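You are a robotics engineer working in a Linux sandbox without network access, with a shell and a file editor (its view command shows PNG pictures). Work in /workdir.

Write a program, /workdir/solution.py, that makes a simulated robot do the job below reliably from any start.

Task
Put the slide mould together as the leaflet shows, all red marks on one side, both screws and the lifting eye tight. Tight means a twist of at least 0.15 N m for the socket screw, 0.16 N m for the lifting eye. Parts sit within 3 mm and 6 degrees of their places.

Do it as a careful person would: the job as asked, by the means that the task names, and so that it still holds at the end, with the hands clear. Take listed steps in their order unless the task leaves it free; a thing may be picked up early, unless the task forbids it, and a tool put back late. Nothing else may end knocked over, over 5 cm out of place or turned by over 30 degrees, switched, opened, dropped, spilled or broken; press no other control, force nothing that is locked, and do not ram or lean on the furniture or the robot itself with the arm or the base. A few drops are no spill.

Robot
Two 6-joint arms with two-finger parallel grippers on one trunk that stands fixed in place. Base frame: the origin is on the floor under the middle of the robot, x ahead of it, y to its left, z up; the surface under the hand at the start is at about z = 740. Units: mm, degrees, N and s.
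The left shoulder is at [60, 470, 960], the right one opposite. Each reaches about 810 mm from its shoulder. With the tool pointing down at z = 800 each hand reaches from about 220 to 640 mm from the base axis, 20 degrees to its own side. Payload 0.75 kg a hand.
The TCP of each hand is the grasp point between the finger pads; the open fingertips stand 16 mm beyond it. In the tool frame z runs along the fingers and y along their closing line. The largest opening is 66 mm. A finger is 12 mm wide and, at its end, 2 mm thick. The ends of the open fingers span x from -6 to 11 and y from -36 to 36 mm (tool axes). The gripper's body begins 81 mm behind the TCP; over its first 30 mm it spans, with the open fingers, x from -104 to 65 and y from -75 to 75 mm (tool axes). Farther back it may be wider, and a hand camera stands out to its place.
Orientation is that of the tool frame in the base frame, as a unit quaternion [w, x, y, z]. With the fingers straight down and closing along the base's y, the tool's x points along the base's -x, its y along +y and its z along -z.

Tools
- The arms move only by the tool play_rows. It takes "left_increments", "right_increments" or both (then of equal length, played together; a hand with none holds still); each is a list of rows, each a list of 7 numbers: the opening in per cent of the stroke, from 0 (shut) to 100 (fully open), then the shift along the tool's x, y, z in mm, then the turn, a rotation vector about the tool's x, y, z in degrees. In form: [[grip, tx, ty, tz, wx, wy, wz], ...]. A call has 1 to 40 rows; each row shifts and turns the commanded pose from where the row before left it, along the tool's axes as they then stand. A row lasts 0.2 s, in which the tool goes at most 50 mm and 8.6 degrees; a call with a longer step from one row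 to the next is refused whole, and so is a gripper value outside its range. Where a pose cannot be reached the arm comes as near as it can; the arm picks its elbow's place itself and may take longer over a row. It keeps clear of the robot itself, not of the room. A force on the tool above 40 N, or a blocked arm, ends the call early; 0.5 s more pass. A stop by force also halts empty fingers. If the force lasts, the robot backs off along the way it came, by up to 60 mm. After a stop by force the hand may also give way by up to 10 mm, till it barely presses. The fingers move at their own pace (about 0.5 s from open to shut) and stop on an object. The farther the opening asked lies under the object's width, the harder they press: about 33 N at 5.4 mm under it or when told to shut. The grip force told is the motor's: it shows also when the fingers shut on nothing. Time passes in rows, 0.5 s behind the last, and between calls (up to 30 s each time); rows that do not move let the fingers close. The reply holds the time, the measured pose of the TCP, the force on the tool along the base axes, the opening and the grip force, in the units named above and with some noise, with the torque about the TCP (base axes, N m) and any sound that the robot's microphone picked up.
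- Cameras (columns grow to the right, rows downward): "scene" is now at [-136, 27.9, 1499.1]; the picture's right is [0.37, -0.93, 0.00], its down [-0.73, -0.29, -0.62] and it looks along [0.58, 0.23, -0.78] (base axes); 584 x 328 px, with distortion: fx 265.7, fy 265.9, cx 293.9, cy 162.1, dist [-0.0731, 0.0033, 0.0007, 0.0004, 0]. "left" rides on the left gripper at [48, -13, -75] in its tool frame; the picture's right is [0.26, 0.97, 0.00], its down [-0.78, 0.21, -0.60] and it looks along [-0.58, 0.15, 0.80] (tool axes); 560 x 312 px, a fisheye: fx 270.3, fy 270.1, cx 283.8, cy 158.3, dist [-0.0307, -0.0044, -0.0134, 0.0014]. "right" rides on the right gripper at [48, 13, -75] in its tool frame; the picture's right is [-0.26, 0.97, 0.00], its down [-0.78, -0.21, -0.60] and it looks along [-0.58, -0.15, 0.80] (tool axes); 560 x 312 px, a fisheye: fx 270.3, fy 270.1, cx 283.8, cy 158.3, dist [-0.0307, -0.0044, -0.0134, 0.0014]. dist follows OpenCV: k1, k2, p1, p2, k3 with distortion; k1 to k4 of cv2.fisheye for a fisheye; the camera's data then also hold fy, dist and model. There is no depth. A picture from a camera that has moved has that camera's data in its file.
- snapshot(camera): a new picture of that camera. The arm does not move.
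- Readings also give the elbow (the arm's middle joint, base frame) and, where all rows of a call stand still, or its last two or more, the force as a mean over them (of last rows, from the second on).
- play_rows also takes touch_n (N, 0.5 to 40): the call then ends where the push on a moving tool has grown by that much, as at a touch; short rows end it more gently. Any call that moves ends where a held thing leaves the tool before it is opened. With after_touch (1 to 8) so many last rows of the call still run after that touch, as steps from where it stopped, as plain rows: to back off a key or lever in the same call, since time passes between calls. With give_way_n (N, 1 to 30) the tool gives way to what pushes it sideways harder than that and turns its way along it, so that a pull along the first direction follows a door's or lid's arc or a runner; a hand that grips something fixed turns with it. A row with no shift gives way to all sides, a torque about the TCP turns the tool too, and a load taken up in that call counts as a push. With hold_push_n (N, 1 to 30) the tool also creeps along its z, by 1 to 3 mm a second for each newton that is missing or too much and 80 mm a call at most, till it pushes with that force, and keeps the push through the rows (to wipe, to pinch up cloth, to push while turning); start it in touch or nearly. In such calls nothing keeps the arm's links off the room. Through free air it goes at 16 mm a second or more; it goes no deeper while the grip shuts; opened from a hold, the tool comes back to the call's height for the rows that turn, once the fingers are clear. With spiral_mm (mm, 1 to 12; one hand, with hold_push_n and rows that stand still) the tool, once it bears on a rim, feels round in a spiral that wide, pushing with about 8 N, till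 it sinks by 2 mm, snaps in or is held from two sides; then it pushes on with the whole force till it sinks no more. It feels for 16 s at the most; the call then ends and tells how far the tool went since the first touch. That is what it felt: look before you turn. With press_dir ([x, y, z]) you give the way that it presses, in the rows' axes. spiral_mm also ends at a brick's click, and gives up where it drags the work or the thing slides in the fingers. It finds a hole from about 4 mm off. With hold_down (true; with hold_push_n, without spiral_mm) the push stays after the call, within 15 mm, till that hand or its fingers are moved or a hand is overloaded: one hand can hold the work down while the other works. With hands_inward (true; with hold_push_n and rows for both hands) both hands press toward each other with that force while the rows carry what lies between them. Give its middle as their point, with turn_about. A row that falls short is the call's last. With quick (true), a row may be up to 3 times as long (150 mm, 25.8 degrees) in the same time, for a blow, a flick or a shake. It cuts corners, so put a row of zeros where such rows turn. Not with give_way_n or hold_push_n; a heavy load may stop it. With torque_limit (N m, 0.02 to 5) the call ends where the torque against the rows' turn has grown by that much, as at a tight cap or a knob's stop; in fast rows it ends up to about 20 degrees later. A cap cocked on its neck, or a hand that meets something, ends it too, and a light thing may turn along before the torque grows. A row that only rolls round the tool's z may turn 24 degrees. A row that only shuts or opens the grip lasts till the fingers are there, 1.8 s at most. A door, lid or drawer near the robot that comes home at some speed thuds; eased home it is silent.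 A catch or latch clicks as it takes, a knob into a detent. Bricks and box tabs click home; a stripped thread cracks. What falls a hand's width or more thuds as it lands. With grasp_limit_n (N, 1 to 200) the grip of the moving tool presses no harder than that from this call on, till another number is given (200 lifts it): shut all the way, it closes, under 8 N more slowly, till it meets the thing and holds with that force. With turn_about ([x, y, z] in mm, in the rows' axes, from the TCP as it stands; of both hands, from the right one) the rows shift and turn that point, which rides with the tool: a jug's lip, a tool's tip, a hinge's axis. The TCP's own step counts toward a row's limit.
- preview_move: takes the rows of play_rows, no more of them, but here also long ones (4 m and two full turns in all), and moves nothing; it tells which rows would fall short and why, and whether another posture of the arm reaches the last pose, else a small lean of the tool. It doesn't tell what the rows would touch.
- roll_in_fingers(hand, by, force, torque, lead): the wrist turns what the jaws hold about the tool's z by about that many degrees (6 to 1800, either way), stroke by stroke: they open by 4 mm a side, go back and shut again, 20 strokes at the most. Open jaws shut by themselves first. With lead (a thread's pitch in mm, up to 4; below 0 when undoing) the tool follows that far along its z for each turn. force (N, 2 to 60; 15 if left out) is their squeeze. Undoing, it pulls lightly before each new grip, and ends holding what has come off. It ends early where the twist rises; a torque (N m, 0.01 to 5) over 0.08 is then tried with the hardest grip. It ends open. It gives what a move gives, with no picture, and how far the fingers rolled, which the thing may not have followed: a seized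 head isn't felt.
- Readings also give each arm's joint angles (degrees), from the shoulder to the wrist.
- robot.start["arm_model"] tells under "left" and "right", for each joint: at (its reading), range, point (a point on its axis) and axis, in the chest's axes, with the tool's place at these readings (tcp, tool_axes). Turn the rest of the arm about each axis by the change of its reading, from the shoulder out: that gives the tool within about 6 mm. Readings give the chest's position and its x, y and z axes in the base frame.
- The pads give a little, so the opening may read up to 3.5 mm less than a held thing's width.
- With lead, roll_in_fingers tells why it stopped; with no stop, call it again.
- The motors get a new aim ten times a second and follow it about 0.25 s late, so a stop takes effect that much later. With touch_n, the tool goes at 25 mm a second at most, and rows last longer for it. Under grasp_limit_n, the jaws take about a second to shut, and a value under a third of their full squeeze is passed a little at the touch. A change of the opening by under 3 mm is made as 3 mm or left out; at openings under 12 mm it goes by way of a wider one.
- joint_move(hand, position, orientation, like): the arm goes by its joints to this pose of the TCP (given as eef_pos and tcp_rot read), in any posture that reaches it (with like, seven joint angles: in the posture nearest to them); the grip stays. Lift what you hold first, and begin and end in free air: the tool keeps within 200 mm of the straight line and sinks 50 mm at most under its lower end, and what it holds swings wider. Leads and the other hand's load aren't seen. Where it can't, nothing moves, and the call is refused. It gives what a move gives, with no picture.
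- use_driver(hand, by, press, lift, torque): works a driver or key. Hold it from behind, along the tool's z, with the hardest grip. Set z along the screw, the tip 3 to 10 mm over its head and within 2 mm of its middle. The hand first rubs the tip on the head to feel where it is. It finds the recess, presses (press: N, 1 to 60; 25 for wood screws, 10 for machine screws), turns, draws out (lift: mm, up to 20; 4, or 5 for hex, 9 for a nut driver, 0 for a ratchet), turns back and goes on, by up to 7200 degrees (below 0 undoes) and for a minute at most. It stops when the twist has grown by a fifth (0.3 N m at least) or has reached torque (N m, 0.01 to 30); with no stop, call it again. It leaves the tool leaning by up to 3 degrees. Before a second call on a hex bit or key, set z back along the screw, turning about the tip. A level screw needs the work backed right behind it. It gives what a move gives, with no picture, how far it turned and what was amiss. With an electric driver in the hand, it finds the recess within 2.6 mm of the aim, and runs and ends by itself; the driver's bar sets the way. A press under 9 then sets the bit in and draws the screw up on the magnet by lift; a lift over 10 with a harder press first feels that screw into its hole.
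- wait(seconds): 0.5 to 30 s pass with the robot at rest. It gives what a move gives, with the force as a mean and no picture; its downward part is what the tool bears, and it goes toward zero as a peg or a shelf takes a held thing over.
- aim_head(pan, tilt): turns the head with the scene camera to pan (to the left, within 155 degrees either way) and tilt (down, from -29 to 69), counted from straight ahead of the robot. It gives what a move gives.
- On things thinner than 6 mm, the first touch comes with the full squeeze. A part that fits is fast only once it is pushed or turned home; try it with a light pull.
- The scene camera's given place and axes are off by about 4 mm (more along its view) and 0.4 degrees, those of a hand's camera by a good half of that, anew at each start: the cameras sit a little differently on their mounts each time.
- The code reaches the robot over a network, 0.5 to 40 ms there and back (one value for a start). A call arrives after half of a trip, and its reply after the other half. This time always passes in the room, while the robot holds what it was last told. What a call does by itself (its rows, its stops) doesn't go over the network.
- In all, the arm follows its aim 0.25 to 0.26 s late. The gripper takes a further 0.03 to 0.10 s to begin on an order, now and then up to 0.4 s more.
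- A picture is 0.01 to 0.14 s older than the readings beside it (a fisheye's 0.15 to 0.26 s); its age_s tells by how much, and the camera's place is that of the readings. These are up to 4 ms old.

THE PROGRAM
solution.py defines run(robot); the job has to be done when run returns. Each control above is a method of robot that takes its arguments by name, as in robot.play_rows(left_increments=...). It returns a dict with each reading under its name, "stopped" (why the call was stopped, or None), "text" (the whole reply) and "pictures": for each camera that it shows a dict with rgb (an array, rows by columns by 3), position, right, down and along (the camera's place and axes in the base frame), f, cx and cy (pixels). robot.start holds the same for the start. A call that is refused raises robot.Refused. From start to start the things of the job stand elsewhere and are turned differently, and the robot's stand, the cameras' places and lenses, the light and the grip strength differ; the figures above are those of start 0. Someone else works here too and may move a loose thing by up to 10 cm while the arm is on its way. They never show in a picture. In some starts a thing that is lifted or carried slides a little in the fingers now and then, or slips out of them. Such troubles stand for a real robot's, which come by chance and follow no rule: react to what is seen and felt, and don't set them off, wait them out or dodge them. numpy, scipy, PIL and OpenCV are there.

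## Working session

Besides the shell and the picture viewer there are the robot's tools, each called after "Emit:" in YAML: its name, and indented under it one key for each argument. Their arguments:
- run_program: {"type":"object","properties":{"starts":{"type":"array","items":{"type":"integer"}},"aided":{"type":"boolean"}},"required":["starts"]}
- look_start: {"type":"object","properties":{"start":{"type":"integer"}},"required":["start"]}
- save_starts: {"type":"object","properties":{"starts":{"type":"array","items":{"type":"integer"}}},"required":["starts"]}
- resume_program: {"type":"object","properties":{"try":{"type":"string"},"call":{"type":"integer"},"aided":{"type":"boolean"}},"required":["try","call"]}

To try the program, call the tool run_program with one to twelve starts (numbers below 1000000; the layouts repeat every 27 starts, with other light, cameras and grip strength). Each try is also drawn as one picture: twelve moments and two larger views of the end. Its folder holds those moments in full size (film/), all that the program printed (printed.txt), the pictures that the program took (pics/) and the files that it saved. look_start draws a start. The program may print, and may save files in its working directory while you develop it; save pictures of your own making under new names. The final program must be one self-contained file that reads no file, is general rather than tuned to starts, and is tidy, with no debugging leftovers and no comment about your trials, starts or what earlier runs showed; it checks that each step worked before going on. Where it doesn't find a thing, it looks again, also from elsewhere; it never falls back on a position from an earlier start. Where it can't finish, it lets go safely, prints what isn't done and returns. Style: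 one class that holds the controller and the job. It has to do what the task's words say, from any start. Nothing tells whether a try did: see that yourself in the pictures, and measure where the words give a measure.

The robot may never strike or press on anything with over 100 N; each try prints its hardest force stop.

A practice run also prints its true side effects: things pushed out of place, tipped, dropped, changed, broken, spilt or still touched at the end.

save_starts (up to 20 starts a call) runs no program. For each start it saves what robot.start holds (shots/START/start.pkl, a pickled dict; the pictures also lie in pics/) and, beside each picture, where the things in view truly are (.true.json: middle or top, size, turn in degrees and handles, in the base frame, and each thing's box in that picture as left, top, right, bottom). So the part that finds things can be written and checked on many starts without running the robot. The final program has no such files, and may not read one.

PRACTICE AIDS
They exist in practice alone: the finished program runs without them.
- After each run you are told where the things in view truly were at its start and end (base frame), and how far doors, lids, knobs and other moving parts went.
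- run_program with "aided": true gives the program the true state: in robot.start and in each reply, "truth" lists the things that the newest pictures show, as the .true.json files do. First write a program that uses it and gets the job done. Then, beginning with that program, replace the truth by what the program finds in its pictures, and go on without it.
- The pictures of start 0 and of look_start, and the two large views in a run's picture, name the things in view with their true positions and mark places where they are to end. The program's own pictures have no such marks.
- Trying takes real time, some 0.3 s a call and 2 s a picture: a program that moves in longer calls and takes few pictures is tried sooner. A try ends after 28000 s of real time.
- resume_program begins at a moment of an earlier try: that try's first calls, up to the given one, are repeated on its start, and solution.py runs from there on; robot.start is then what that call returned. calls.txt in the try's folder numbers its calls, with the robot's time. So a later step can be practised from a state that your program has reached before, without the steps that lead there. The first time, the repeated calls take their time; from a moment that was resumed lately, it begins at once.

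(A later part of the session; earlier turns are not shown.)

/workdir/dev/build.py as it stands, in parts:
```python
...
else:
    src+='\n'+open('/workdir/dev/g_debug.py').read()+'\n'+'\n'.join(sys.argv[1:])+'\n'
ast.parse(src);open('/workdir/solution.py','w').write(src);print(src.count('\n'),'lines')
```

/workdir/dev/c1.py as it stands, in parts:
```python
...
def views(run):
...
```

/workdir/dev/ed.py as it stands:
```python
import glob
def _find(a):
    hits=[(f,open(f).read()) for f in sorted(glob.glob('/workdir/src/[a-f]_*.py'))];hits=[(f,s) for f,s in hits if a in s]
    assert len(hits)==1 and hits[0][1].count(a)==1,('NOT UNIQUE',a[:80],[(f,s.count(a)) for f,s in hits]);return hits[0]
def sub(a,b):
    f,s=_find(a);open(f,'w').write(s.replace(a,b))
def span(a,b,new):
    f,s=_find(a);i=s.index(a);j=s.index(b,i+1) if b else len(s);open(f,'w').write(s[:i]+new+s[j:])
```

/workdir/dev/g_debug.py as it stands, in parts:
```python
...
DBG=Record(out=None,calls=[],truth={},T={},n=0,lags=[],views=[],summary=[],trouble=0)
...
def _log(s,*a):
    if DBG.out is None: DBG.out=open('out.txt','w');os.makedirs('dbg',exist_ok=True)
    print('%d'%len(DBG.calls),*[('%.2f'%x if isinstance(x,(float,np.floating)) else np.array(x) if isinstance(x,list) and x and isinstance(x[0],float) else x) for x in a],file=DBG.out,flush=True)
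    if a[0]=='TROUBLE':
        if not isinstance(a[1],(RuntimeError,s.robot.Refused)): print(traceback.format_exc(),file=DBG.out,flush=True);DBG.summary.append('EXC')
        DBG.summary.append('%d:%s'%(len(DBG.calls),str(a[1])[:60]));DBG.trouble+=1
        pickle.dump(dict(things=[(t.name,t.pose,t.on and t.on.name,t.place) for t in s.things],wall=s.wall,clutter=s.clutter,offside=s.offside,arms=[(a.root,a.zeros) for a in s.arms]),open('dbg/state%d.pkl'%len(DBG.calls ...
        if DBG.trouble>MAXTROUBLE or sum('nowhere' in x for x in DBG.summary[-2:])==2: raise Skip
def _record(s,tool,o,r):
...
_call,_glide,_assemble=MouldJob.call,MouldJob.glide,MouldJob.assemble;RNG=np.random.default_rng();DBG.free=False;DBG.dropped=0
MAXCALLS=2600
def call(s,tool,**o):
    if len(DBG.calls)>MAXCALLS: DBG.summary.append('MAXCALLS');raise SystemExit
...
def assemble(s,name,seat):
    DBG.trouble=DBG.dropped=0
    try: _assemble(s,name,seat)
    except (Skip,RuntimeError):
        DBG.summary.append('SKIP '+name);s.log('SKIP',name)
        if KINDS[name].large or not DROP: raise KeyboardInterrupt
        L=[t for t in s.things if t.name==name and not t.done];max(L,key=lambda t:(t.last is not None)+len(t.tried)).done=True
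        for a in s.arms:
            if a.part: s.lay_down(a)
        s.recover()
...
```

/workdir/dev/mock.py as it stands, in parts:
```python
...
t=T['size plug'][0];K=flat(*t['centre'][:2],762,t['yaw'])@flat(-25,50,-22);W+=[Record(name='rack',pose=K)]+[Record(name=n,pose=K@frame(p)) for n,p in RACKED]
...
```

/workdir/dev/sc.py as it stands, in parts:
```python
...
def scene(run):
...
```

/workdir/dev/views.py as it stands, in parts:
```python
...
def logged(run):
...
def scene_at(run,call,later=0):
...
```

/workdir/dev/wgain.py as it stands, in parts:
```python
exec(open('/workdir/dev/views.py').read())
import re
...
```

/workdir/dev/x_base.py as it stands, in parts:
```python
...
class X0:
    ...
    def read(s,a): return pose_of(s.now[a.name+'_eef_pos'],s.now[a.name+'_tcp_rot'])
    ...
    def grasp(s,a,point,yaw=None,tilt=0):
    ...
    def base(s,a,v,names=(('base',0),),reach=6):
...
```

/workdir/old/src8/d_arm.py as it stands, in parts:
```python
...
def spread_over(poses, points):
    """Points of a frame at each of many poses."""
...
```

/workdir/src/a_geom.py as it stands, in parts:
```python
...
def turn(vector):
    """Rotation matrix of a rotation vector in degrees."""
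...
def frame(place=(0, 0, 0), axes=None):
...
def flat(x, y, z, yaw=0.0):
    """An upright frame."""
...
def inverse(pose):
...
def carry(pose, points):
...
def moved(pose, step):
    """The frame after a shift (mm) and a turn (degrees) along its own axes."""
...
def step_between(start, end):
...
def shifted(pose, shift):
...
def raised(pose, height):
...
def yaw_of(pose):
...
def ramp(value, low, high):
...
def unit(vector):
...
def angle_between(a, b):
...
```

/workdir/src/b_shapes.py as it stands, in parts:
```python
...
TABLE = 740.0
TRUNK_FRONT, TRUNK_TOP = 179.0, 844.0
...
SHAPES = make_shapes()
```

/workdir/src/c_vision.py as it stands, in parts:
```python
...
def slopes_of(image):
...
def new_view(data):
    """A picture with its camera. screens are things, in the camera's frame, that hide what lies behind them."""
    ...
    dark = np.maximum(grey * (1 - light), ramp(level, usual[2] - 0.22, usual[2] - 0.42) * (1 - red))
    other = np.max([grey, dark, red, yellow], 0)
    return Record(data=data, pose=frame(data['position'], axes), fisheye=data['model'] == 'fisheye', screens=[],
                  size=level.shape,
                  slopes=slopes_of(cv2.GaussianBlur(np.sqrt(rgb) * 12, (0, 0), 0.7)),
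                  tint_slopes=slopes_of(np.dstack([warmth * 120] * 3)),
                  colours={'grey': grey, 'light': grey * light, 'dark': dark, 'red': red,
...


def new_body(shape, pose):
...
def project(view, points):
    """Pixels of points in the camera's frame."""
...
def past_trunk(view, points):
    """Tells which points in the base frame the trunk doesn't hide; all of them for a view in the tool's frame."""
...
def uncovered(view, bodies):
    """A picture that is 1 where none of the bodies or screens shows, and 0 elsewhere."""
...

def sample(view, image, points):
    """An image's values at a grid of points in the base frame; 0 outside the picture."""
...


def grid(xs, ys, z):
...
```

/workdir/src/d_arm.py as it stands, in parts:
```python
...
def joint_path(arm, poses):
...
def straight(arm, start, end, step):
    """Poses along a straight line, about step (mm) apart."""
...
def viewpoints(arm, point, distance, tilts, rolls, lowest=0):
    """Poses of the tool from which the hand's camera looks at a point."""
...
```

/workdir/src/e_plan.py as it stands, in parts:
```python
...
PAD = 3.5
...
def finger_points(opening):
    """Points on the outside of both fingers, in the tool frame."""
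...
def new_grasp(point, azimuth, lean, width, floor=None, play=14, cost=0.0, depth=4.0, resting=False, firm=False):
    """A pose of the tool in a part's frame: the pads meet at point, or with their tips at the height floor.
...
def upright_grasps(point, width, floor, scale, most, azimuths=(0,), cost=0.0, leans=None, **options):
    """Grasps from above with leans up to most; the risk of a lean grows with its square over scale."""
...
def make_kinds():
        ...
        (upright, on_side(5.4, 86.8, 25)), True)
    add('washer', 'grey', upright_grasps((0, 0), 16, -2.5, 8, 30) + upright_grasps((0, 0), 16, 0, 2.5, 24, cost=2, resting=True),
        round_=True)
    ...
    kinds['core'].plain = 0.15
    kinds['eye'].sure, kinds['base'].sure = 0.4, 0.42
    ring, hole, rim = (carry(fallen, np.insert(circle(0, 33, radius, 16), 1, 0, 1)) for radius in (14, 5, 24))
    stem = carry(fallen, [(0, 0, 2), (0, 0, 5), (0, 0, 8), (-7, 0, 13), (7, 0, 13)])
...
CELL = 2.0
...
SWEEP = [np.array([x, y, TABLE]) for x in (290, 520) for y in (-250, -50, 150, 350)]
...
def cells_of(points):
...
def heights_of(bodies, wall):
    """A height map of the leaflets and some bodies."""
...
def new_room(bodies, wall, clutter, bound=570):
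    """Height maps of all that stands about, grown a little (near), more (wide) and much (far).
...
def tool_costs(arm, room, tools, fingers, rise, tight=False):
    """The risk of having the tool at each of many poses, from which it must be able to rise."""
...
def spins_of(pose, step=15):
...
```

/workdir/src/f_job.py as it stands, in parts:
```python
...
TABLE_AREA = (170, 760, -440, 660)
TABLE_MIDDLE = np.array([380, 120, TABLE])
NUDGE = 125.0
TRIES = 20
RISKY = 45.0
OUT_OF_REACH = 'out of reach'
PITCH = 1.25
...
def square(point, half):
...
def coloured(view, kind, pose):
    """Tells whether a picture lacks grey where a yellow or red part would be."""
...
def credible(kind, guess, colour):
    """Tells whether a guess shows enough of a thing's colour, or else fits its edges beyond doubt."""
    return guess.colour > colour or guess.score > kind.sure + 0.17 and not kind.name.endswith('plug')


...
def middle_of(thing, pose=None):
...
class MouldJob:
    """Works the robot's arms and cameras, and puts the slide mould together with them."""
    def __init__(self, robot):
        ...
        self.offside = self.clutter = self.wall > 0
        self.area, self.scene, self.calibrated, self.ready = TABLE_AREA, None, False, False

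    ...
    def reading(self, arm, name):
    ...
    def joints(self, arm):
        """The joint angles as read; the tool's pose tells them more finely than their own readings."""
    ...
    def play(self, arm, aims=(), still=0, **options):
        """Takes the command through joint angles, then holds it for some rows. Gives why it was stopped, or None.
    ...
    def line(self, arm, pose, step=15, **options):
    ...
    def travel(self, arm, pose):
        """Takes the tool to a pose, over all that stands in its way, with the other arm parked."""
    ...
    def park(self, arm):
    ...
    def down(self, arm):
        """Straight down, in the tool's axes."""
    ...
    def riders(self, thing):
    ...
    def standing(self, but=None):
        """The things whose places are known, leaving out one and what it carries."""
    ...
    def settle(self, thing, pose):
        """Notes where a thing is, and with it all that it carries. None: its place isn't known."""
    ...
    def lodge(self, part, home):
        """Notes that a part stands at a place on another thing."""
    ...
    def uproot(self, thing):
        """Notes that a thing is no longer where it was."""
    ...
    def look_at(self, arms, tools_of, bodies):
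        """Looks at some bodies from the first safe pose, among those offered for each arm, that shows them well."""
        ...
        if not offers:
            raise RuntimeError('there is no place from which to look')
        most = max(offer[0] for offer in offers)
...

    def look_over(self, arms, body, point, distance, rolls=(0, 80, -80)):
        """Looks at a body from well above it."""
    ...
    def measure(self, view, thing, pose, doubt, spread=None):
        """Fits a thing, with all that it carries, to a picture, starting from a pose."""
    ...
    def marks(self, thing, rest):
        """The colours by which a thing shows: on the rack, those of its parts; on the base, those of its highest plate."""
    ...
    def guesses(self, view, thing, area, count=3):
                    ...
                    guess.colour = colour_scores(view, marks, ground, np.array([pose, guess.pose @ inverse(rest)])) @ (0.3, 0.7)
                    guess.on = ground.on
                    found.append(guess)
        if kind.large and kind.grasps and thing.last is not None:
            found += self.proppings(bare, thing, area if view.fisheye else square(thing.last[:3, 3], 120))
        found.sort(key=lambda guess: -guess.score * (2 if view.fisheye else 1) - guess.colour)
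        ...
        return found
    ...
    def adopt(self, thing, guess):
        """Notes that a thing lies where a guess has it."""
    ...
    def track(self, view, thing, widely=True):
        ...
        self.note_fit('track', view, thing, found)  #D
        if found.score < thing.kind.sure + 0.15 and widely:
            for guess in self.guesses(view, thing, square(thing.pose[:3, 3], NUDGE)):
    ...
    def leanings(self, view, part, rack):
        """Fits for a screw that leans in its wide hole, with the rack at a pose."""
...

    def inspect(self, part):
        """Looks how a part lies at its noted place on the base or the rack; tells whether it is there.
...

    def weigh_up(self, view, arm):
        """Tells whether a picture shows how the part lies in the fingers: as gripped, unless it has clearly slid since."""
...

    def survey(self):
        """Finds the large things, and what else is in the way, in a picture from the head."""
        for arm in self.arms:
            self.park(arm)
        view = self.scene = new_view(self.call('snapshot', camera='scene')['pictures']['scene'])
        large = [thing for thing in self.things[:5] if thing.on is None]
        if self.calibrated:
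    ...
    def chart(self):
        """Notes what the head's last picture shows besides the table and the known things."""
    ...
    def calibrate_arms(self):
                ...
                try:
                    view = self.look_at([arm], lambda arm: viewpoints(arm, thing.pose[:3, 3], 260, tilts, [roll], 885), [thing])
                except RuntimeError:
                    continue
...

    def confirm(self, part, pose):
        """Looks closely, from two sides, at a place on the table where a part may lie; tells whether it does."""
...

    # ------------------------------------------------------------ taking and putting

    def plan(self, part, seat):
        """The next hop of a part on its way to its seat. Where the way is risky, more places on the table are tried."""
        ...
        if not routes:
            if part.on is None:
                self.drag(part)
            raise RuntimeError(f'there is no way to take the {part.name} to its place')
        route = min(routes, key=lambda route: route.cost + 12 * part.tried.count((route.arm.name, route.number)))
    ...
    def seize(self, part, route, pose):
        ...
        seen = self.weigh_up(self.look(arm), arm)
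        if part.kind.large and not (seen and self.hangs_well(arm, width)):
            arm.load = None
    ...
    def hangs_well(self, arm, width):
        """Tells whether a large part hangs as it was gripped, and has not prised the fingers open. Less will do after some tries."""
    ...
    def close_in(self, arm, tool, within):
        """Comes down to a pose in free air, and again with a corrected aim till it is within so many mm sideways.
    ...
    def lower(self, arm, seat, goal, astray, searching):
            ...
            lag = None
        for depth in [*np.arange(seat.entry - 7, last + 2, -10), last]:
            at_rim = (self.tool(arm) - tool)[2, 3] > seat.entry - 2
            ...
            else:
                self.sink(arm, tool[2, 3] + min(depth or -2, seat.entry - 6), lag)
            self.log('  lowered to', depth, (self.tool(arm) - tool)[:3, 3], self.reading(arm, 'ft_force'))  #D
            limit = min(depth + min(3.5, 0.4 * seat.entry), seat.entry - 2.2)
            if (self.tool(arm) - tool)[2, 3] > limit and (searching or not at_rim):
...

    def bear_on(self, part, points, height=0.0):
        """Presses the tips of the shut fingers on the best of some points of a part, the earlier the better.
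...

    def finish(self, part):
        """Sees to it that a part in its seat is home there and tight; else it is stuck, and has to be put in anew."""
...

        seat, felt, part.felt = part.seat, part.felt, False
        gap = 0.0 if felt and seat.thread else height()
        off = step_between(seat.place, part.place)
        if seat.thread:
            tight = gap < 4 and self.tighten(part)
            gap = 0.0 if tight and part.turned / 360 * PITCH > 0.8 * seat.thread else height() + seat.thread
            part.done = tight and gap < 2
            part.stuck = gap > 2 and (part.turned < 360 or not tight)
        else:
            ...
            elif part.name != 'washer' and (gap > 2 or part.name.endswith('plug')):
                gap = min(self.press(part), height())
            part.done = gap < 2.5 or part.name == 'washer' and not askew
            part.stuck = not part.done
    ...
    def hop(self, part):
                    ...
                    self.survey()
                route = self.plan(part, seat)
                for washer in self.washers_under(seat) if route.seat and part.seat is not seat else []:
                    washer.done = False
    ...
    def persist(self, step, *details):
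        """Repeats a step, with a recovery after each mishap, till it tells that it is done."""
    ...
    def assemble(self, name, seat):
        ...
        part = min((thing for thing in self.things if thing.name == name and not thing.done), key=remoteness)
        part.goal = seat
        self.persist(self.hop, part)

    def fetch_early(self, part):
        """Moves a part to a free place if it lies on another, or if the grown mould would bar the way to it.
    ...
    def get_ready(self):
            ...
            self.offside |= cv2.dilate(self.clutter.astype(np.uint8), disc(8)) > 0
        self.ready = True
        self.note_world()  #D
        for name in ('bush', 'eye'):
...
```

```bash
cd /workdir; cat > /tmp/e1.py <<'E'
exec(open('/workdir/dev/ed.py').read())
# --- vision
sub("""    other = np.max([grey, dark, red, yellow], 0)
    return Record(data=data, pose=frame(data['position'], axes), fisheye=data['model'] == 'fisheye', screens=[],
                  size=level.shape,
                  slopes=slopes_of(cv2.GaussianBlur(np.sqrt(rgb) * 12, (0, 0), 0.7)),
                  tint_slopes=slopes_of(np.dstack([warmth * 120] * 3)),""",
"""    other, tones = np.max([grey, dark, red, yellow], 0), cv2.GaussianBlur(np.sqrt(rgb) * 12, (0, 0), 0.7)
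    return Record(data=data, pose=frame(data['position'], axes), fisheye=data['model'] == 'fisheye', screens=[],
                  size=level.shape, tones=tones, slopes=slopes_of(tones), tint_slopes=slopes_of(np.dstack([warmth * 120] * 3)),""")
sub("""def sample(view, image, points):""",'''def changes(view, before, bodies):
    """The patches, each a weight and a pixel, in which a picture differs from an earlier one, leaving out some bodies."""
    near = np.ones((3, 3))
    excess = np.maximum(view.tones - cv2.dilate(before.tones, near), cv2.erode(before.tones, near) - view.tones).max(2)
    weights = 25 * cv2.GaussianBlur(ramp(excess, 3, 12) * uncovered(view, bodies), (0, 0), 2)
    peaks = np.argwhere((weights >= cv2.dilate(weights, np.ones((17, 17)))) & (weights > 2))
    return [(weights[v, u], (u, v)) for v, u in peaks]


def sample(view, image, points):''')
# --- kinds
sub("upright_grasps((0, 0), 16, 0, 2.5, 24, cost=2, resting=True)","upright_grasps((1.3, 0), 16, 0, 2.5, 24, cost=2, resting=True)")
sub("    kinds['eye'].sure, kinds['base'].sure = 0.4, 0.42\n","    kinds['eye'].sure, kinds['base'].sure, kinds['pin'].sure = 0.4, 0.42, 0.38\n")
sub("""    return guess.colour > colour or guess.score > kind.sure + 0.17 and not kind.name.endswith('plug')""",
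"""    return guess.colour > colour or guess.score > (0.57 if kind.name == 'eye' else 0.67) and not kind.name.endswith('plug')""")
sub("if found.score < thing.kind.sure + 0.15 and widely:","if found.score < (0.56 if thing.name in ('eye', 'base') else 0.65) and widely:")
# --- state
sub("""        self.area, self.scene, self.calibrated, self.ready = TABLE_AREA, None, False, False""",
"""        self.area, self.scene, self.before, self.calibrated, self.ready = TABLE_AREA, None, None, False, False""")
sub("""                    guess.on = ground.on
                    found.append(guess)""","""                    guess.on = ground.on
                    if thing.name == 'washer' and ground.on is self.base:
                        guess.colour = kind.plain + 0.01
                    found.append(guess)""")
# --- inspect
span('''    def inspect(self, part):''','''    def weigh_up(self, view, arm):''','''    def pose_under(self, view, part):
        """Where a picture shows the thing that carries a part, whatever has become of the part."""
        carrier, part.on = part.on, None
        found = self.measure(view, carrier, carrier.pose, 3)
        part.on = carrier
        self.note_fit('under', view, carrier, found)  #D
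        return found.pose if found.score > 0.45 else carrier.pose

    def inspect(self, part):
        """Looks how a part lies at its noted place on the base or the rack; tells whether it is there."""
        kind, carrier, seat = part.kind, part.on, part.seat
        if part.name == 'washer' and carrier is self.base:
            return self.make_out(part)
        nominal = seat.place @ flat(0, 0, 0, yaw_of(part.place) * seat.spins) if seat else part.place
        spread = (0.7, 0.7, 4, 0, 0, 0) if kind.round else (2, 2, 4, 2, 2, 2) if kind.large else (0.7, 0.7, 4, 1, 1, 15)
        starts = [frame(height * Z) for height in (np.arange(-seat.thread, seat.entry + 5, 4.5) if seat else [0, 4])]
        starts += [frame((4 * way, 0, 3.3), turn(-2.2 * way * Y)) for way in (-1, 1) if kind.large]
        starts += [start @ flat(0, 0, 0, yaw) for start in starts for yaw in range(30, 180, 30) if part.name == 'eye']
        point = carry(part.pose, kind.crown)

        def offers(arm, again):
            tool = self.tool(arm)
            close = [moved(tool, (*back, 0, 0, 0)) for back in ((0, 0, 0), (0, 0, -30), (40, 0, -40), (90, 0, -60))]
            far = viewpoints(arm, point, 240 if kind.large else 180, (0, -20, 20, 40), (80, -80) if again else (0, 80, -80))
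            return far if again or np.linalg.norm(tool[:3, 3] - point) > 130 else close + far

        for again in (False, True):
            view = self.look_at(self.arms, lambda arm: offers(arm, again), [part])
            under = self.pose_under(view, part)
            pose = under @ nominal
            fits = [self.measure(view, part, pose @ start, 2.5, spread) for start in starts]
            if max(found.score for found in fits) < 0.5:
                fits += self.leanings(view, part, under)
            found = max(fits, key=lambda found: found.score - 0.003 * abs((found.pose - under @ part.place)[2, 3]))
            self.note_fit('seated', view, part, found)  #D
            self.log('  lies', step_between(pose, found.pose), coloured(view, kind, found.pose))  #D
            sure = found.score > (0.45 if part.name == 'pin' else kind.sure - 0.05)
            if sure and coloured(view, kind, found.pose) and (found.pose - pose)[2, 3] > -9:
                part.place = inverse(under) @ found.pose
                self.settle(carrier, under)
                return True
        return False

    def make_out(self, washer):
        """Looks for a washer round its noted place on the bright top plate, and else all over that; tells whether it is there.

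        It shows only from aside, and not against the glare, so that it may take several sides."""
        point, rays = washer.pose[:3, 3], []
        asides = [aside for aside in grid(*[np.arange(-15, 15.1, 2.5)] * 2, 0).reshape(-1, 3) if np.linalg.norm(aside) < 16]

        def offers(arm):
            tools = viewpoints(arm, point, 160, (15, 25, 35, 5, -15, -30, 45), (0, 80, -80, 150, -150, 40))
            return [tool for tool in tools for ray in [carry(tool, arm.mount[:3, 3]) - point]
                    if 35 < angle_between(ray, Z) < 52 + 6 * len(rays) and all(angle_between(ray, other) > 30 for other in rays)]

        while len(rays) < 4:
            try:
                view = self.look_at(self.arms, offers, [washer])
            except LookupError:
                break
            rays.append(view.pose[:3, 3] - point)
            self.settle(self.base, self.pose_under(view, washer))
            tops = heights_of([body for body in self.standing(washer) if body.kind.large], self.wall)
            starts = [shifted(washer.pose, aside) for aside in asides]
            starts = [start for start in starts if np.mean(np.abs(tops[cells_of(carry(start, washer.kind.rim))] - start[2, 3]) < 2) > 0.6]
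            fits = [self.measure(view, washer, start, 1.2, (1.5, 1.5, 0, 0, 0, 0)) for start in starts]
            for found in fits:
                found.merit = found.score + 0.05 * washer.searches * (np.linalg.norm(found.pose[:3, 3] - point) < 4)
                found.merit -= 0.004 * np.linalg.norm((found.pose - washer.pose)[:3, 3]) + (found.seen[0] < 22)
            if max((found.merit for found in fits), default=0) < 0.52 and len(washer.tried) < 4:
                fits = [guess for guess in self.guesses(view, washer, square(point, 130)) if guess.on is self.base]
                for found in fits:
                    found.merit = max(found.score, self.measure(view, washer, found.pose, 1.2).score - 0.1) - 0.03
            found = max(fits, key=lambda found: found.merit, default=None)
            found and self.note_fit('seated', view, washer, found)  #D
            if found and found.merit >= 0.52:
                washer.goal and self.log('  lies', step_between(self.base.pose @ washer.goal.place, found.pose))  #D
                self.adopt(washer, Record(on=self.base, pose=found.pose))
                return True
        return False

''')
sub("raise RuntimeError('there is no place from which to look')","raise LookupError('there is no place from which to look')")
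sub("""885), [thing])
                except RuntimeError:""","""885), [thing])
                except (LookupError, RuntimeError):""")
# --- survey, news
sub('''    def survey(self):
        """Finds the large things, and what else is in the way, in a picture from the head."""
        for arm in self.arms:
            self.park(arm)
        view = self.scene = new_view(self.call('snapshot', camera='scene')['pictures']['scene'])
''','''    def overlook(self):
        """A picture from the head, with both arms out of the way."""
        for arm in self.arms:
            self.park(arm)
        return new_view(self.call('snapshot', camera='scene')['pictures']['scene'])

    def memorise(self):
        """Keeps a picture from the head, with the places of the things, against which a dropped part will stand out."""
        self.before = Record(view=self.overlook(), poses=[thing.pose for thing in self.things])
        return True

    def newcomers(self, near):
        """The places at which the head's last picture shows something new that isn't accounted for; the likeliest first."""
        if not self.before:
            return []
        known = [new_body(thing.shape, pose) for thing, then in zip(self.things, self.before.poses)
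                 if then is None or thing.pose is None or np.abs(spread_over(thing.pose - then, thing.kind.points)).max() > 4
                 for pose in (then, thing.pose) if pose is not None]
        places = grid(np.arange(*self.area[:2], CELL), np.arange(*self.area[2:], CELL), 0).reshape(-1, 3)
        places[:, 2] = heights_of(self.standing(), self.wall)[cells_of(places)] + 6
        places = places[(self.wall[cells_of(places)] == 0) & past_trunk(self.scene, places)]
        local = carry(inverse(self.scene.pose), places)
        pixels, found = project(self.scene, local), []
        for weight, pixel in changes(self.scene, self.before.view, known):
            hits = np.flatnonzero(np.linalg.norm(pixels - pixel, axis=1) < 1.5)
            if len(hits):
                place = places[hits[local[hits, 2].argmin()]] - 6 * Z
                found.append((np.log(weight) - np.linalg.norm((place - near)[:2]) / 300, place))
        self.log('  newcomers', [(round(float(rank), 1), place.round().tolist()) for rank, place in found])  #D
        return [place for _, place in sorted(found, key=lambda pair: -pair[0])[:3]]

    def survey(self):
        """Finds the large things, and what else is in the way, in a picture from the head."""
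        view = self.scene = self.overlook()
''')
span('''    def confirm(self, part, pose):''','''    # ------------------------------------------------------------ taking and putting''','''    def confirm(self, part, pose, hunches):
        """Looks closely, from two sides, at a place where a part may lie; tells whether it does.

        What looks most like the part, in whatever pose, is added to the hunches."""
        kind, found = part.kind, []
        for rolls in ((0, 80, -80), (-70, 70, 130, -130, 20)):
            point = middle_of(part, pose)
            try:
                view = self.look_over(self.arms, new_body(part.shape, pose), point, 250 if kind.large else 190, rolls)
            except (LookupError, RuntimeError):
                break
            guesses = self.guesses(view, part, square(point, 20 if found else 35), 4)
            hunches += sorted(guesses, key=lambda guess: -guess.score - guess.colour)[:1]
            likely = [guess for guess in guesses
                      if guess.score > kind.sure + (-0.08 if found else 0.03) and credible(kind, guess, kind.plain)]
            if not likely or found and np.linalg.norm(middle_of(part, likely[0].pose) - point) > 12:
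                return False
            found.append((likely[0].score - angle_between(view.pose[:3, 3] - point, Z) / 150, likely[0]))
            pose = likely[0].pose
        if found:
            self.adopt(part, max(found, key=lambda pair: pair[0])[1])
        return bool(found)

    def locate(self, part):
        """Looks for a part where the head sees something new, where it last was, and else all over the table.

        Tells whether it is found. If it shows only in no known pose, it is dragged to where it may lie flat."""
        tried, hunches, rolls = [], [], np.roll((0, 80, -80), part.searches)

        def follow(view, area, most):
            for guess in self.guesses(view, part, area, 10):
                point = middle_of(part, guess.pose)
                near = min(np.linalg.norm((point - arm.root[:3, 3])[:2]) for arm in self.arms) < 770
                inside = point[1] < self.area[3] and (point[0] > TRUNK_FRONT + 18 or guess.score > 0.65) or part.kind.large
                fresh = all(np.linalg.norm(point - other) > 25 or guess.score > score + 0.15 for other, score in tried)
                likely = guess.score > max(0.55 - guess.colour, 0.28 * (view.fisheye or bool(guess.on)))
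                if most and near and inside and fresh and likely and credible(part.kind, guess, part.kind.plain / 2):
                    tried.append((point, guess.score))
                    most -= 1
                    if part.kind.large and part.last is not None and guess.score > 0.78:
                        self.adopt(part, guess)
                    if part.pose is not None or self.confirm(part, guess.pose, hunches):
                        return True
            return False

        def search(point, distance):
            try:
                view = self.look_over(self.arms, new_body(SHAPES['insert'], frame(point + 70 * Z * part.kind.large)), point, distance, rolls)
            except (LookupError, RuntimeError):
                return False
            return follow(view, square(point, distance / 2), 2)

        def weight(hunch):
            point = middle_of(part, hunch.pose)
            new = any(np.linalg.norm((point - place)[:2]) < (80 if part.kind.large else 25) for place in news)
            cornered = beside[cells_of(point)] > TABLE + 5 and point[0] > TRUNK_FRONT + 18
            return hunch.score + hunch.colour + (0.3 if new else 0 if cornered else -1) - np.linalg.norm((point - last)[:2]) / 2000

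        if part.last is None:
            return follow(self.scene, self.area, 5) or any(search(point, 340) for point in SWEEP)
        last = np.r_[part.last[:2, 3], TABLE]
        tops = [carry(thing.pose, (x, 0, max([22] + [rider.place[2, 3] for rider in self.riders(thing)])))
                for thing in (self.base, self.rack) for x in (-65, 65) if thing.pose is not None and not part.kind.large]
        tops, sweep = (sorted(points, key=lambda point: np.linalg.norm(point - last)) for points in (tops, SWEEP))
        news, beside = self.newcomers(last), new_room(self.standing(), 0 * self.wall, self.clutter).far
        if (part.kind.large and follow(self.scene, self.area, 1)
                or any(self.confirm(part, frame(place) @ part.kind.rests[0], hunches) for place in news) or search(last, 300)
                or any(search(point, 190) for point in tops if np.linalg.norm(point - last) < 160)
                or follow(self.scene, self.area, 5) or any(search(point, 340) for point in sweep)):
            return True
        hunch = max(hunches, key=weight, default=None)
        hunch and self.log('  hunch', weight(hunch), hunch.score, hunch.colour, middle_of(part, hunch.pose))  #D
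        if hunch and weight(hunch) > 0.85 and part.kind.grasps:
            self.adopt(part, hunch)
            self.drag(part, 25)
        return False

    def find(self, thing):
        """Finds a lost thing: in a place into which it may have dropped, or else on the table."""
        def distance(home):
            return np.linalg.norm((home.on.pose @ home.place - thing.last)[:2, 3])

        if thing.searches < SEARCHES:
            for home in sorted((home for home in thing.homes if distance(home) < 120), key=distance):
                self.lodge(thing, home)
                if self.inspect(thing):
                    return
                thing.on = thing.seat = thing.pose = None
            self.survey()
        if thing.pose is None and (thing.searches == SEARCHES or not self.locate(thing)):
            thing.searches = min(SEARCHES, thing.searches + 1)
            raise RuntimeError(f'the {thing.name} is nowhere to be seen')
        thing.searches = 0
        self.chart()

''')
sub("TRIES = 20\n","TRIES = 20\nSEARCHES = 4\n")
sub("""            if part.on is None:
                self.drag(part)
            raise""","""            if part.on is None or abs(part.pose[2, 2]) < 0.9:
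                self.drag(part)
            raise""")
# --- washer regrasp
sub("""        if part.kind.large and not (seen and self.hangs_well(arm, width)):""",
"""        on_edge = part.name == 'washer' and grasp.resting and abs(arm.hold[0, 3] - PAD) > 6 and len(part.tried) < 3
        if on_edge or part.kind.large and not (seen and self.hangs_well(arm, width)):""")
# --- plugs
sub("""        for depth in [*np.arange(seat.entry - 7, last + 2, -10), last]:""","""        plug = part.name.endswith('plug')
        for depth in [*np.arange(seat.entry - 7, last + 2, -10), last]:""")
sub("min(depth or -2, seat.entry - 6), lag)","min(depth or -2, seat.entry - 6) - 2.5 * plug, lag)")
sub("limit = min(depth + min(3.5, 0.4 * seat.entry), seat.entry - 2.2)","limit = min(depth + min(3.5, 0.4 * seat.entry), seat.entry - 2.2) - plug")
# --- pressing and dragging
span('''    def bear_on(self, part, points, height=0.0):''','''    def finish(self, part):''','''    def poise(self, part, points, height, shift=(0, 0, 0)):
        """Brings the tips of the shut fingers over the best of some points of a part, the earlier the better.

        The part may stand that much higher, and be shifted. Gives the arm, and its pose with the tips just at the point."""
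        tools = np.array([pose @ new_grasp((0, 0, 0), 0, lean, 0, 0, depth=0).pose
                          for point in points for lean in (0, -15, 15, -30, 30) for pose in spins_of(frame(point))])
        room, offers = self.room(part), []
        for arm in self.arms:
            turns = np.array([np.linalg.norm(step_between(self.tool(arm), tool)[3:]) for tool in tools])
            costs = np.max([tool_costs(arm, room, frame(step + 2 * Z) @ tools, finger_points(0), 30) for step in (0, shift)], 0)
            costs += turns / 60 + 8 * (1 + tools[:, 2, 2]) + 2 * arm.parked + np.arange(len(tools)) // 120
            offers.append((costs.min(), arm, tools[costs.argmin()]))
        cost, arm, tool = min(offers, key=lambda offer: offer[0])
        if not np.isfinite(cost):
            return None, None
        arm.opening = 0
        self.travel(arm, raised(tool, height + 25))
        self.line(arm, raised(tool, height + 10), 5)
        return arm, tool

    def ease_off(self, arm):
        """Lifts the tips of the shut fingers off what they press on."""
        tool = self.tool(arm)
        self.line(arm, raised(tool, 10), 4, free=False)
        self.line(arm, raised(tool, 45), 10)
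        arm.opening = 40

    def press(self, part):
        """Pushes a part down into its seat. Gives how far over that it is felt to be then."""
        home = self.base.pose @ part.seat.place
        height = (part.pose - home)[2, 3]
        arm, tool = self.poise(part, [carry(home, part.kind.crown)], max(0, height))
        if arm:
            self.line(arm, raised(tool, -12), 3, free=False)
            self.log('  pressed', (self.tool(arm) - tool)[:3, 3], self.reading(arm, 'ft_force'))  #D
            height = (self.tool(arm) - tool)[2, 3]
            self.ease_off(arm)
        return height

    def slide(self, part, shift, height=0):
        """Draws a part along under the fingertips; it may stand that much higher than noted. Tells whether there was room."""
        middle = middle_of(part)
        points = np.vstack([middle, carry(part.pose, part.kind.marks[0][0][2][:30])])
        points[:, 2] = heights_of([part], self.wall)[cells_of(points)]
        points[0, 2] = max(points[0, 2], middle[2])
        points = sorted(points[points[:, 2] > TABLE], key=lambda point: np.linalg.norm((point - middle)[:2]))
        arm, tool = self.poise(part, points, height, shift)
        if arm:
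            self.close_in(arm, raised(tool, height + 4), 1)
            start, lag = self.tool(arm), self.joints(arm) - arm.aim
            aims = joint_path(arm, straight(arm, start, shifted(start, shift + 2.5 * unit(shift)), 4)) - arm.zeros - lag
            self.play(arm, [arm.aim] * int(6 + height / 2) + list(aims), 2, hold_push_n=6 + 12 * part.kind.mass, press_dir=self.down(arm))
            self.log('  slid', shift, (self.tool(arm) - tool)[:3, 3], self.reading(arm, 'ft_force'))  #D
            self.adopt(part, Record(on=part.on, pose=shifted(part.pose, (self.tool(arm) - tool)[:3, 3] * (1, 1, 0))))
            self.ease_off(arm)
        return bool(arm)

    def drag(self, part, height=0):
        """Draws a part that cannot be gripped or made out where it lies toward open table. It then has to be found anew."""
        room, rim, middle = self.room(part), carry(part.pose, part.kind.rim), middle_of(part)

        def remoteness(shift):
            barred = np.mean([room.near[cells_of(rim + share * shift)] > rim[:, 2] + 2 for share in (0.3, 0.65, 1)])
            return 300 * barred + np.linalg.norm(middle + shift - TABLE_MIDDLE) / 3 - min(40, room.free[cells_of(rim + shift)].mean())

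        try:
            shifts = sorted((turn(Z * angle) @ X * length for angle in range(0, 360, 15) for length in (30, 55)), key=remoteness)
            any(self.slide(part, shift, height) for shift in shifts[:8])
        finally:
            self.uproot(part)
            part.homes = []

''')
sub("""        seat, felt, part.felt = part.seat, part.felt, False
        gap = 0.0 if felt and seat.thread else height()
        off = step_between(seat.place, part.place)
""","""        seat, felt, part.felt = part.seat, part.felt, False
        gap = 0.0 if felt and seat.thread else height()
        for _ in range(3 if part.name == 'washer' else 0):
            astray = (part.pose - self.base.pose @ seat.place)[:3, 3]
            if 3.5 < np.linalg.norm(astray) < 30 and abs(astray[2]) < 3 and self.slide(part, -astray * (1, 1, 0)):
                gap = height()
        off = step_between(seat.place, part.place)
""")
sub("""                gap = min(self.press(part), height())
""","""                pressed, seen = self.press(part), height()
                gap = pressed if part.name.endswith('plug') else min(pressed, seen)
""")
sub("""                route = self.plan(part, seat)
                for washer""","""                if len(part.tried) in (5, 10) and part.on is None and not part.kind.large:
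                    part.tried.append(None)
                    self.drag(part)
                    return False
                route = self.plan(part, seat)
                for washer""")
sub("""        part.goal = seat
        self.persist(self.hop, part)""","""        part.goal = seat
        if part.pose is not None:
            self.persist(self.memorise)
        self.persist(self.hop, part)""")
sub("""        self.ready = True
        self.note_world()  #D""","""        self.ready, self.before = True, Record(view=self.scene, poses=[thing.pose for thing in self.things])
        self.note_world()  #D""")
E
python3 /tmp/e1.py; grep -n "def spread_over" -A4 src/*.py; grep -n "RuntimeError" dev/g_debug.py; grep -n "def straight" -A8 src/d_arm.py
```

```text
src/a_geom.py:46:def spread_over(poses, points):
src/a_geom.py-47-    """Points of a frame at each of many poses."""
src/a_geom.py-48-    return np.asarray(points) @ np.swapaxes(poses[..., :3, :3], -1, -2) + poses[..., None, :3, 3]
src/a_geom.py-49-
src/a_geom.py-50-
11:        if not isinstance(a[1],(RuntimeError,s.robot.Refused)): print(traceback.format_exc(),file=DBG.out,flush=True);DBG.summary.append('EXC')
99:    except (Skip,RuntimeError):
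151:def straight(arm, start, end, step):
152-    """Poses along a straight line, about step (mm) apart."""
153-    gap = step_between(start, end)
154-    count = int(max(np.linalg.norm(gap[:3]) / step, np.linalg.norm(gap[3:]) / 8)) + 1
155-    return [between(start, end, (index + 1) / count) for index in range(count)]
156-
157-
158-def aimed(arm, tool, opening):
159-    """The hand's latest picture as if taken from a pose of the tool, with the fingers and their load in the way."""
```

```bash
cd /workdir; cat > /tmp/e2.py <<'E'
exec(open('/workdir/dev/ed.py').read())
sub("raise LookupError('there is no place from which to look')","raise RuntimeError('there is no place from which to look')")
sub("""885), [thing])
                except (LookupError, RuntimeError):""","""885), [thing])
                except RuntimeError:""")
sub("            except LookupError:\n","            except RuntimeError:\n")
sub("""rolls)
            except (LookupError, RuntimeError):
                break""","""rolls)
            except RuntimeError:
                break""")
sub("""            except (LookupError, RuntimeError):
                return False""","""            except RuntimeError:
                return False""")
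sub("if part.on is None or abs(part.pose[2, 2]) < 0.9:","if not part.seat and not (part.on and part.name in ('pin', 'screw') and part.pose[2, 2] > 0.9):")
sub("[arm.aim] * int(6 + height / 2)","[arm.aim] * int(10 + height / 2)")
E
python3 /tmp/e2.py
python3 - <<'E'
p='/workdir/dev/g_debug.py';s=open(p).read()
s=s.replace("sum('nowhere' in x for x in DBG.summary[-2:])==2","sum('nowhere' in x for x in DBG.summary[-3:])==3")
s=s.replace("MAXCALLS=2600\n","MAXCALLS=2600;WASHOFF=0;DBG.off=0\n")
s=s.replace("    DBG.trouble=DBG.dropped=0\n","    DBG.trouble=DBG.dropped=DBG.off=0\n")
s=s.replace("[:600])","[:330])")
s+='''_centred=MouldJob.centred
def centred(s,view,goal,level):
    g=_centred(s,view,goal,level)
    if WASHOFF and level==TABLE+63 and not DBG.off and RNG.random()<WASHOFF:
        DBG.off=1;side=np.sign(carry(inverse(s.base.pose),g[:3,3])[1]);d=np.array([RNG.choice([-1,1])*RNG.uniform(4,14),-side*RNG.uniform(-3,6),0]);s.log('INJECTED offset',d);g=shifted(g,s.base.pose[:3,:3]@d)
    return g
MouldJob.centred=centred
'''
open(p,'w').write(s)
E
cat > /tmp/n.py <<'E'
exec(open('/workdir/dev/views.py').read())
MouldJob.log=lambda s,*a:print(*a)
for run,a,b,name in (('049_start125',None,359,'pin'),('049_start116',None,631,'eye')):
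    C=logged(run)['calls'];S=[i+1 for i,c in enumerate(C) if c[0]=='snapshot' and c[1]['camera']=='scene'];a=S[S.index(b)-1]
    s0,v0=scene_at(run,a);s,v=scene_at(run,b);s.before=Record(view=v0,poses=[t.pose for t in s0.things]);s.area=(170,760,-440,500)
    print(a,b,s.newcomers(np.array([400,0,740.])),s.V['T'].get(name))
E
python3 /tmp/n.py | cut -c1-400; python3 dev/mock.py 3 "MAXTROUBLE=3" "DROP=900" "WASHOFF=1" 2>&1 | tail -3 | cut -c1-600
```

```text
  newcomers [(2.3, [624.0, 28.0, 740.0]), (0.2, [576.0, -156.0, 762.0]), (2.9, [334.0, -18.0, 740.0]), (0.4, [246.0, 100.0, 740.0]), (2.7, [262.0, -96.0, 740.0]), (2.5, [260.0, -154.0, 740.0])]
49 359 [array([334., -18., 740.]), array([262., -96., 740.]), array([ 260., -154.,  740.])] [{'name': 'guide pin', 'centre': [570.0, -30.0, 775.0], 'size': [12.0, 12.0, 63.0], 'yaw': -90.0, 'tilt': 0, 'foot_top_z': [744.0, 807.0]}, {'name': 'guide pin', 'centre': [347.0, -23.0, 746.0], 'size': [12.0, 12.0, 63.0], 'yaw': -149.0, 'tilt': 90, 'foot_top_z': [739.0, 753.0]}, {'name': 'guide pin', 'cent
  newcomers [(0.1, [634.0, -68.0, 740.0]), (2.8, [508.0, 14.0, 740.0])]
568 631 [array([508.,  14., 740.]), array([634., -68., 740.])] [{'name': 'lifting eye', 'centre': [518.0, 10.0, 757.0], 'size': [38.0, 20.0, 52.0], 'yaw': 4.0, 'tilt': 56, 'foot_top_z': [733.0, 781.0]}]
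t=1183 cpu=379 done=7 125:size plug!; 139:BAD size plug (array([-122.42,  -99.16]), np.float64(57.0), 1.0145329511682764); 175:date plug!; 189:BAD date plug (array([-132.4 ,  -81.12]), np.float64(56.0), 0.8678884360481924); 306:pin!; 412:pin LOST; 503:pin LOST; 600:pin LOST; SKIP pin; 668:cavity plate!; EXC; 707:OpenCV(4.12.0) /io/opencv/modules/imgp
```

```bash
cd /workdir; grep -A14 Traceback /tmp/mock3/out.txt | cut -c1-200 | head -40; grep -n "hunch\|newcomers\|slid \[" /tmp/mock3/out.txt | cut -c1-200 | head
```

```text
Traceback (most recent call last):
  File "/workdir/src/f_job.py", line 1417, in persist
    if step(*details):
       ~~~~^^^^^^^^^^
  File "/workdir/src/f_job.py", line 1360, in hop
    self.find(thing)
    ~~~~~~~~~^^^^^^^
  File "/workdir/src/f_job.py", line 806, in find
    if thing.pose is None and (thing.searches == SEARCHES or not self.locate(thing)):
                                                                 ~~~~~~~~~~~^^^^^^^
  File "/workdir/dev/mock.py", line 95, in l
    if part.name!='eye': return _l(s,part)
                                ~~^^^^^^^^
  File "/workdir/src/f_job.py", line 785, in locate
    or follow(self.scene, self.area, 5) or any(search(point, 340) for point in sweep)):
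--
Traceback (most recent call last):
  File "/workdir/src/f_job.py", line 1417, in persist
    if step(*details):
       ~~~~^^^^^^^^^^
  File "/workdir/src/f_job.py", line 1360, in hop
    self.find(thing)
    ~~~~~~~~~^^^^^^^
  File "/workdir/src/f_job.py", line 806, in find
    if thing.pose is None and (thing.searches == SEARCHES or not self.locate(thing)):
                                                                 ~~~~~~~~~~~^^^^^^^
  File "/workdir/dev/mock.py", line 95, in l
    if part.name!='eye': return _l(s,part)
                                ~~^^^^^^^^
  File "/workdir/src/f_job.py", line 785, in locate
    or follow(self.scene, self.area, 5) or any(search(point, 340) for point in sweep)):
--
Traceback (most recent call last):
  File "/workdir/src/f_job.py", line 1417, in persist
    if step(*details):
       ~~~~^^^^^^^^^^
  File "/workdir/src/f_job.py", line 1360, in hop
    self.find(thing)
    ~~~~~~~~~^^^^^^^
  File "/workdir/src/f_job.py", line 806, in find
197:316   newcomers [(2.9, [466.0, 34.0, 740.0])]
226:402   hunch 1.27 0.45 0.87 [387.03  92.96 771.  ]
228:410   slid [-53.13  14.24   0.  ] [-55.9   14.66  29.08] [0. 0. 0.]
231:414   newcomers [(2.6, [466.0, 34.0, 740.0])]
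258:493   hunch 0.96 0.33 0.67 [351.68 183.83 796.5 ]
260:501   slid [-38.89 -38.89   0.  ] [-41.05 -40.72  28.75] [0. 0. 0.]
263:505   newcomers [(2.4, [466.0, 34.0, 740.0])]
292:590   hunch 0.96 0.26 0.74 [356.52 201.75 796.5 ]
294:598   slid [-38.89 -38.89   0.  ] [-41.   -40.75  28.78] [0. 0. 0.]
340:670   newcomers [(2.5, [520.0, 392.0, 770.0]), (2.7, [470.0, 422.0, 770.0]), (2.7, [404.0, 484.0, 740.0]), (3.1, [404.0, 372.0, 740.0])]
```

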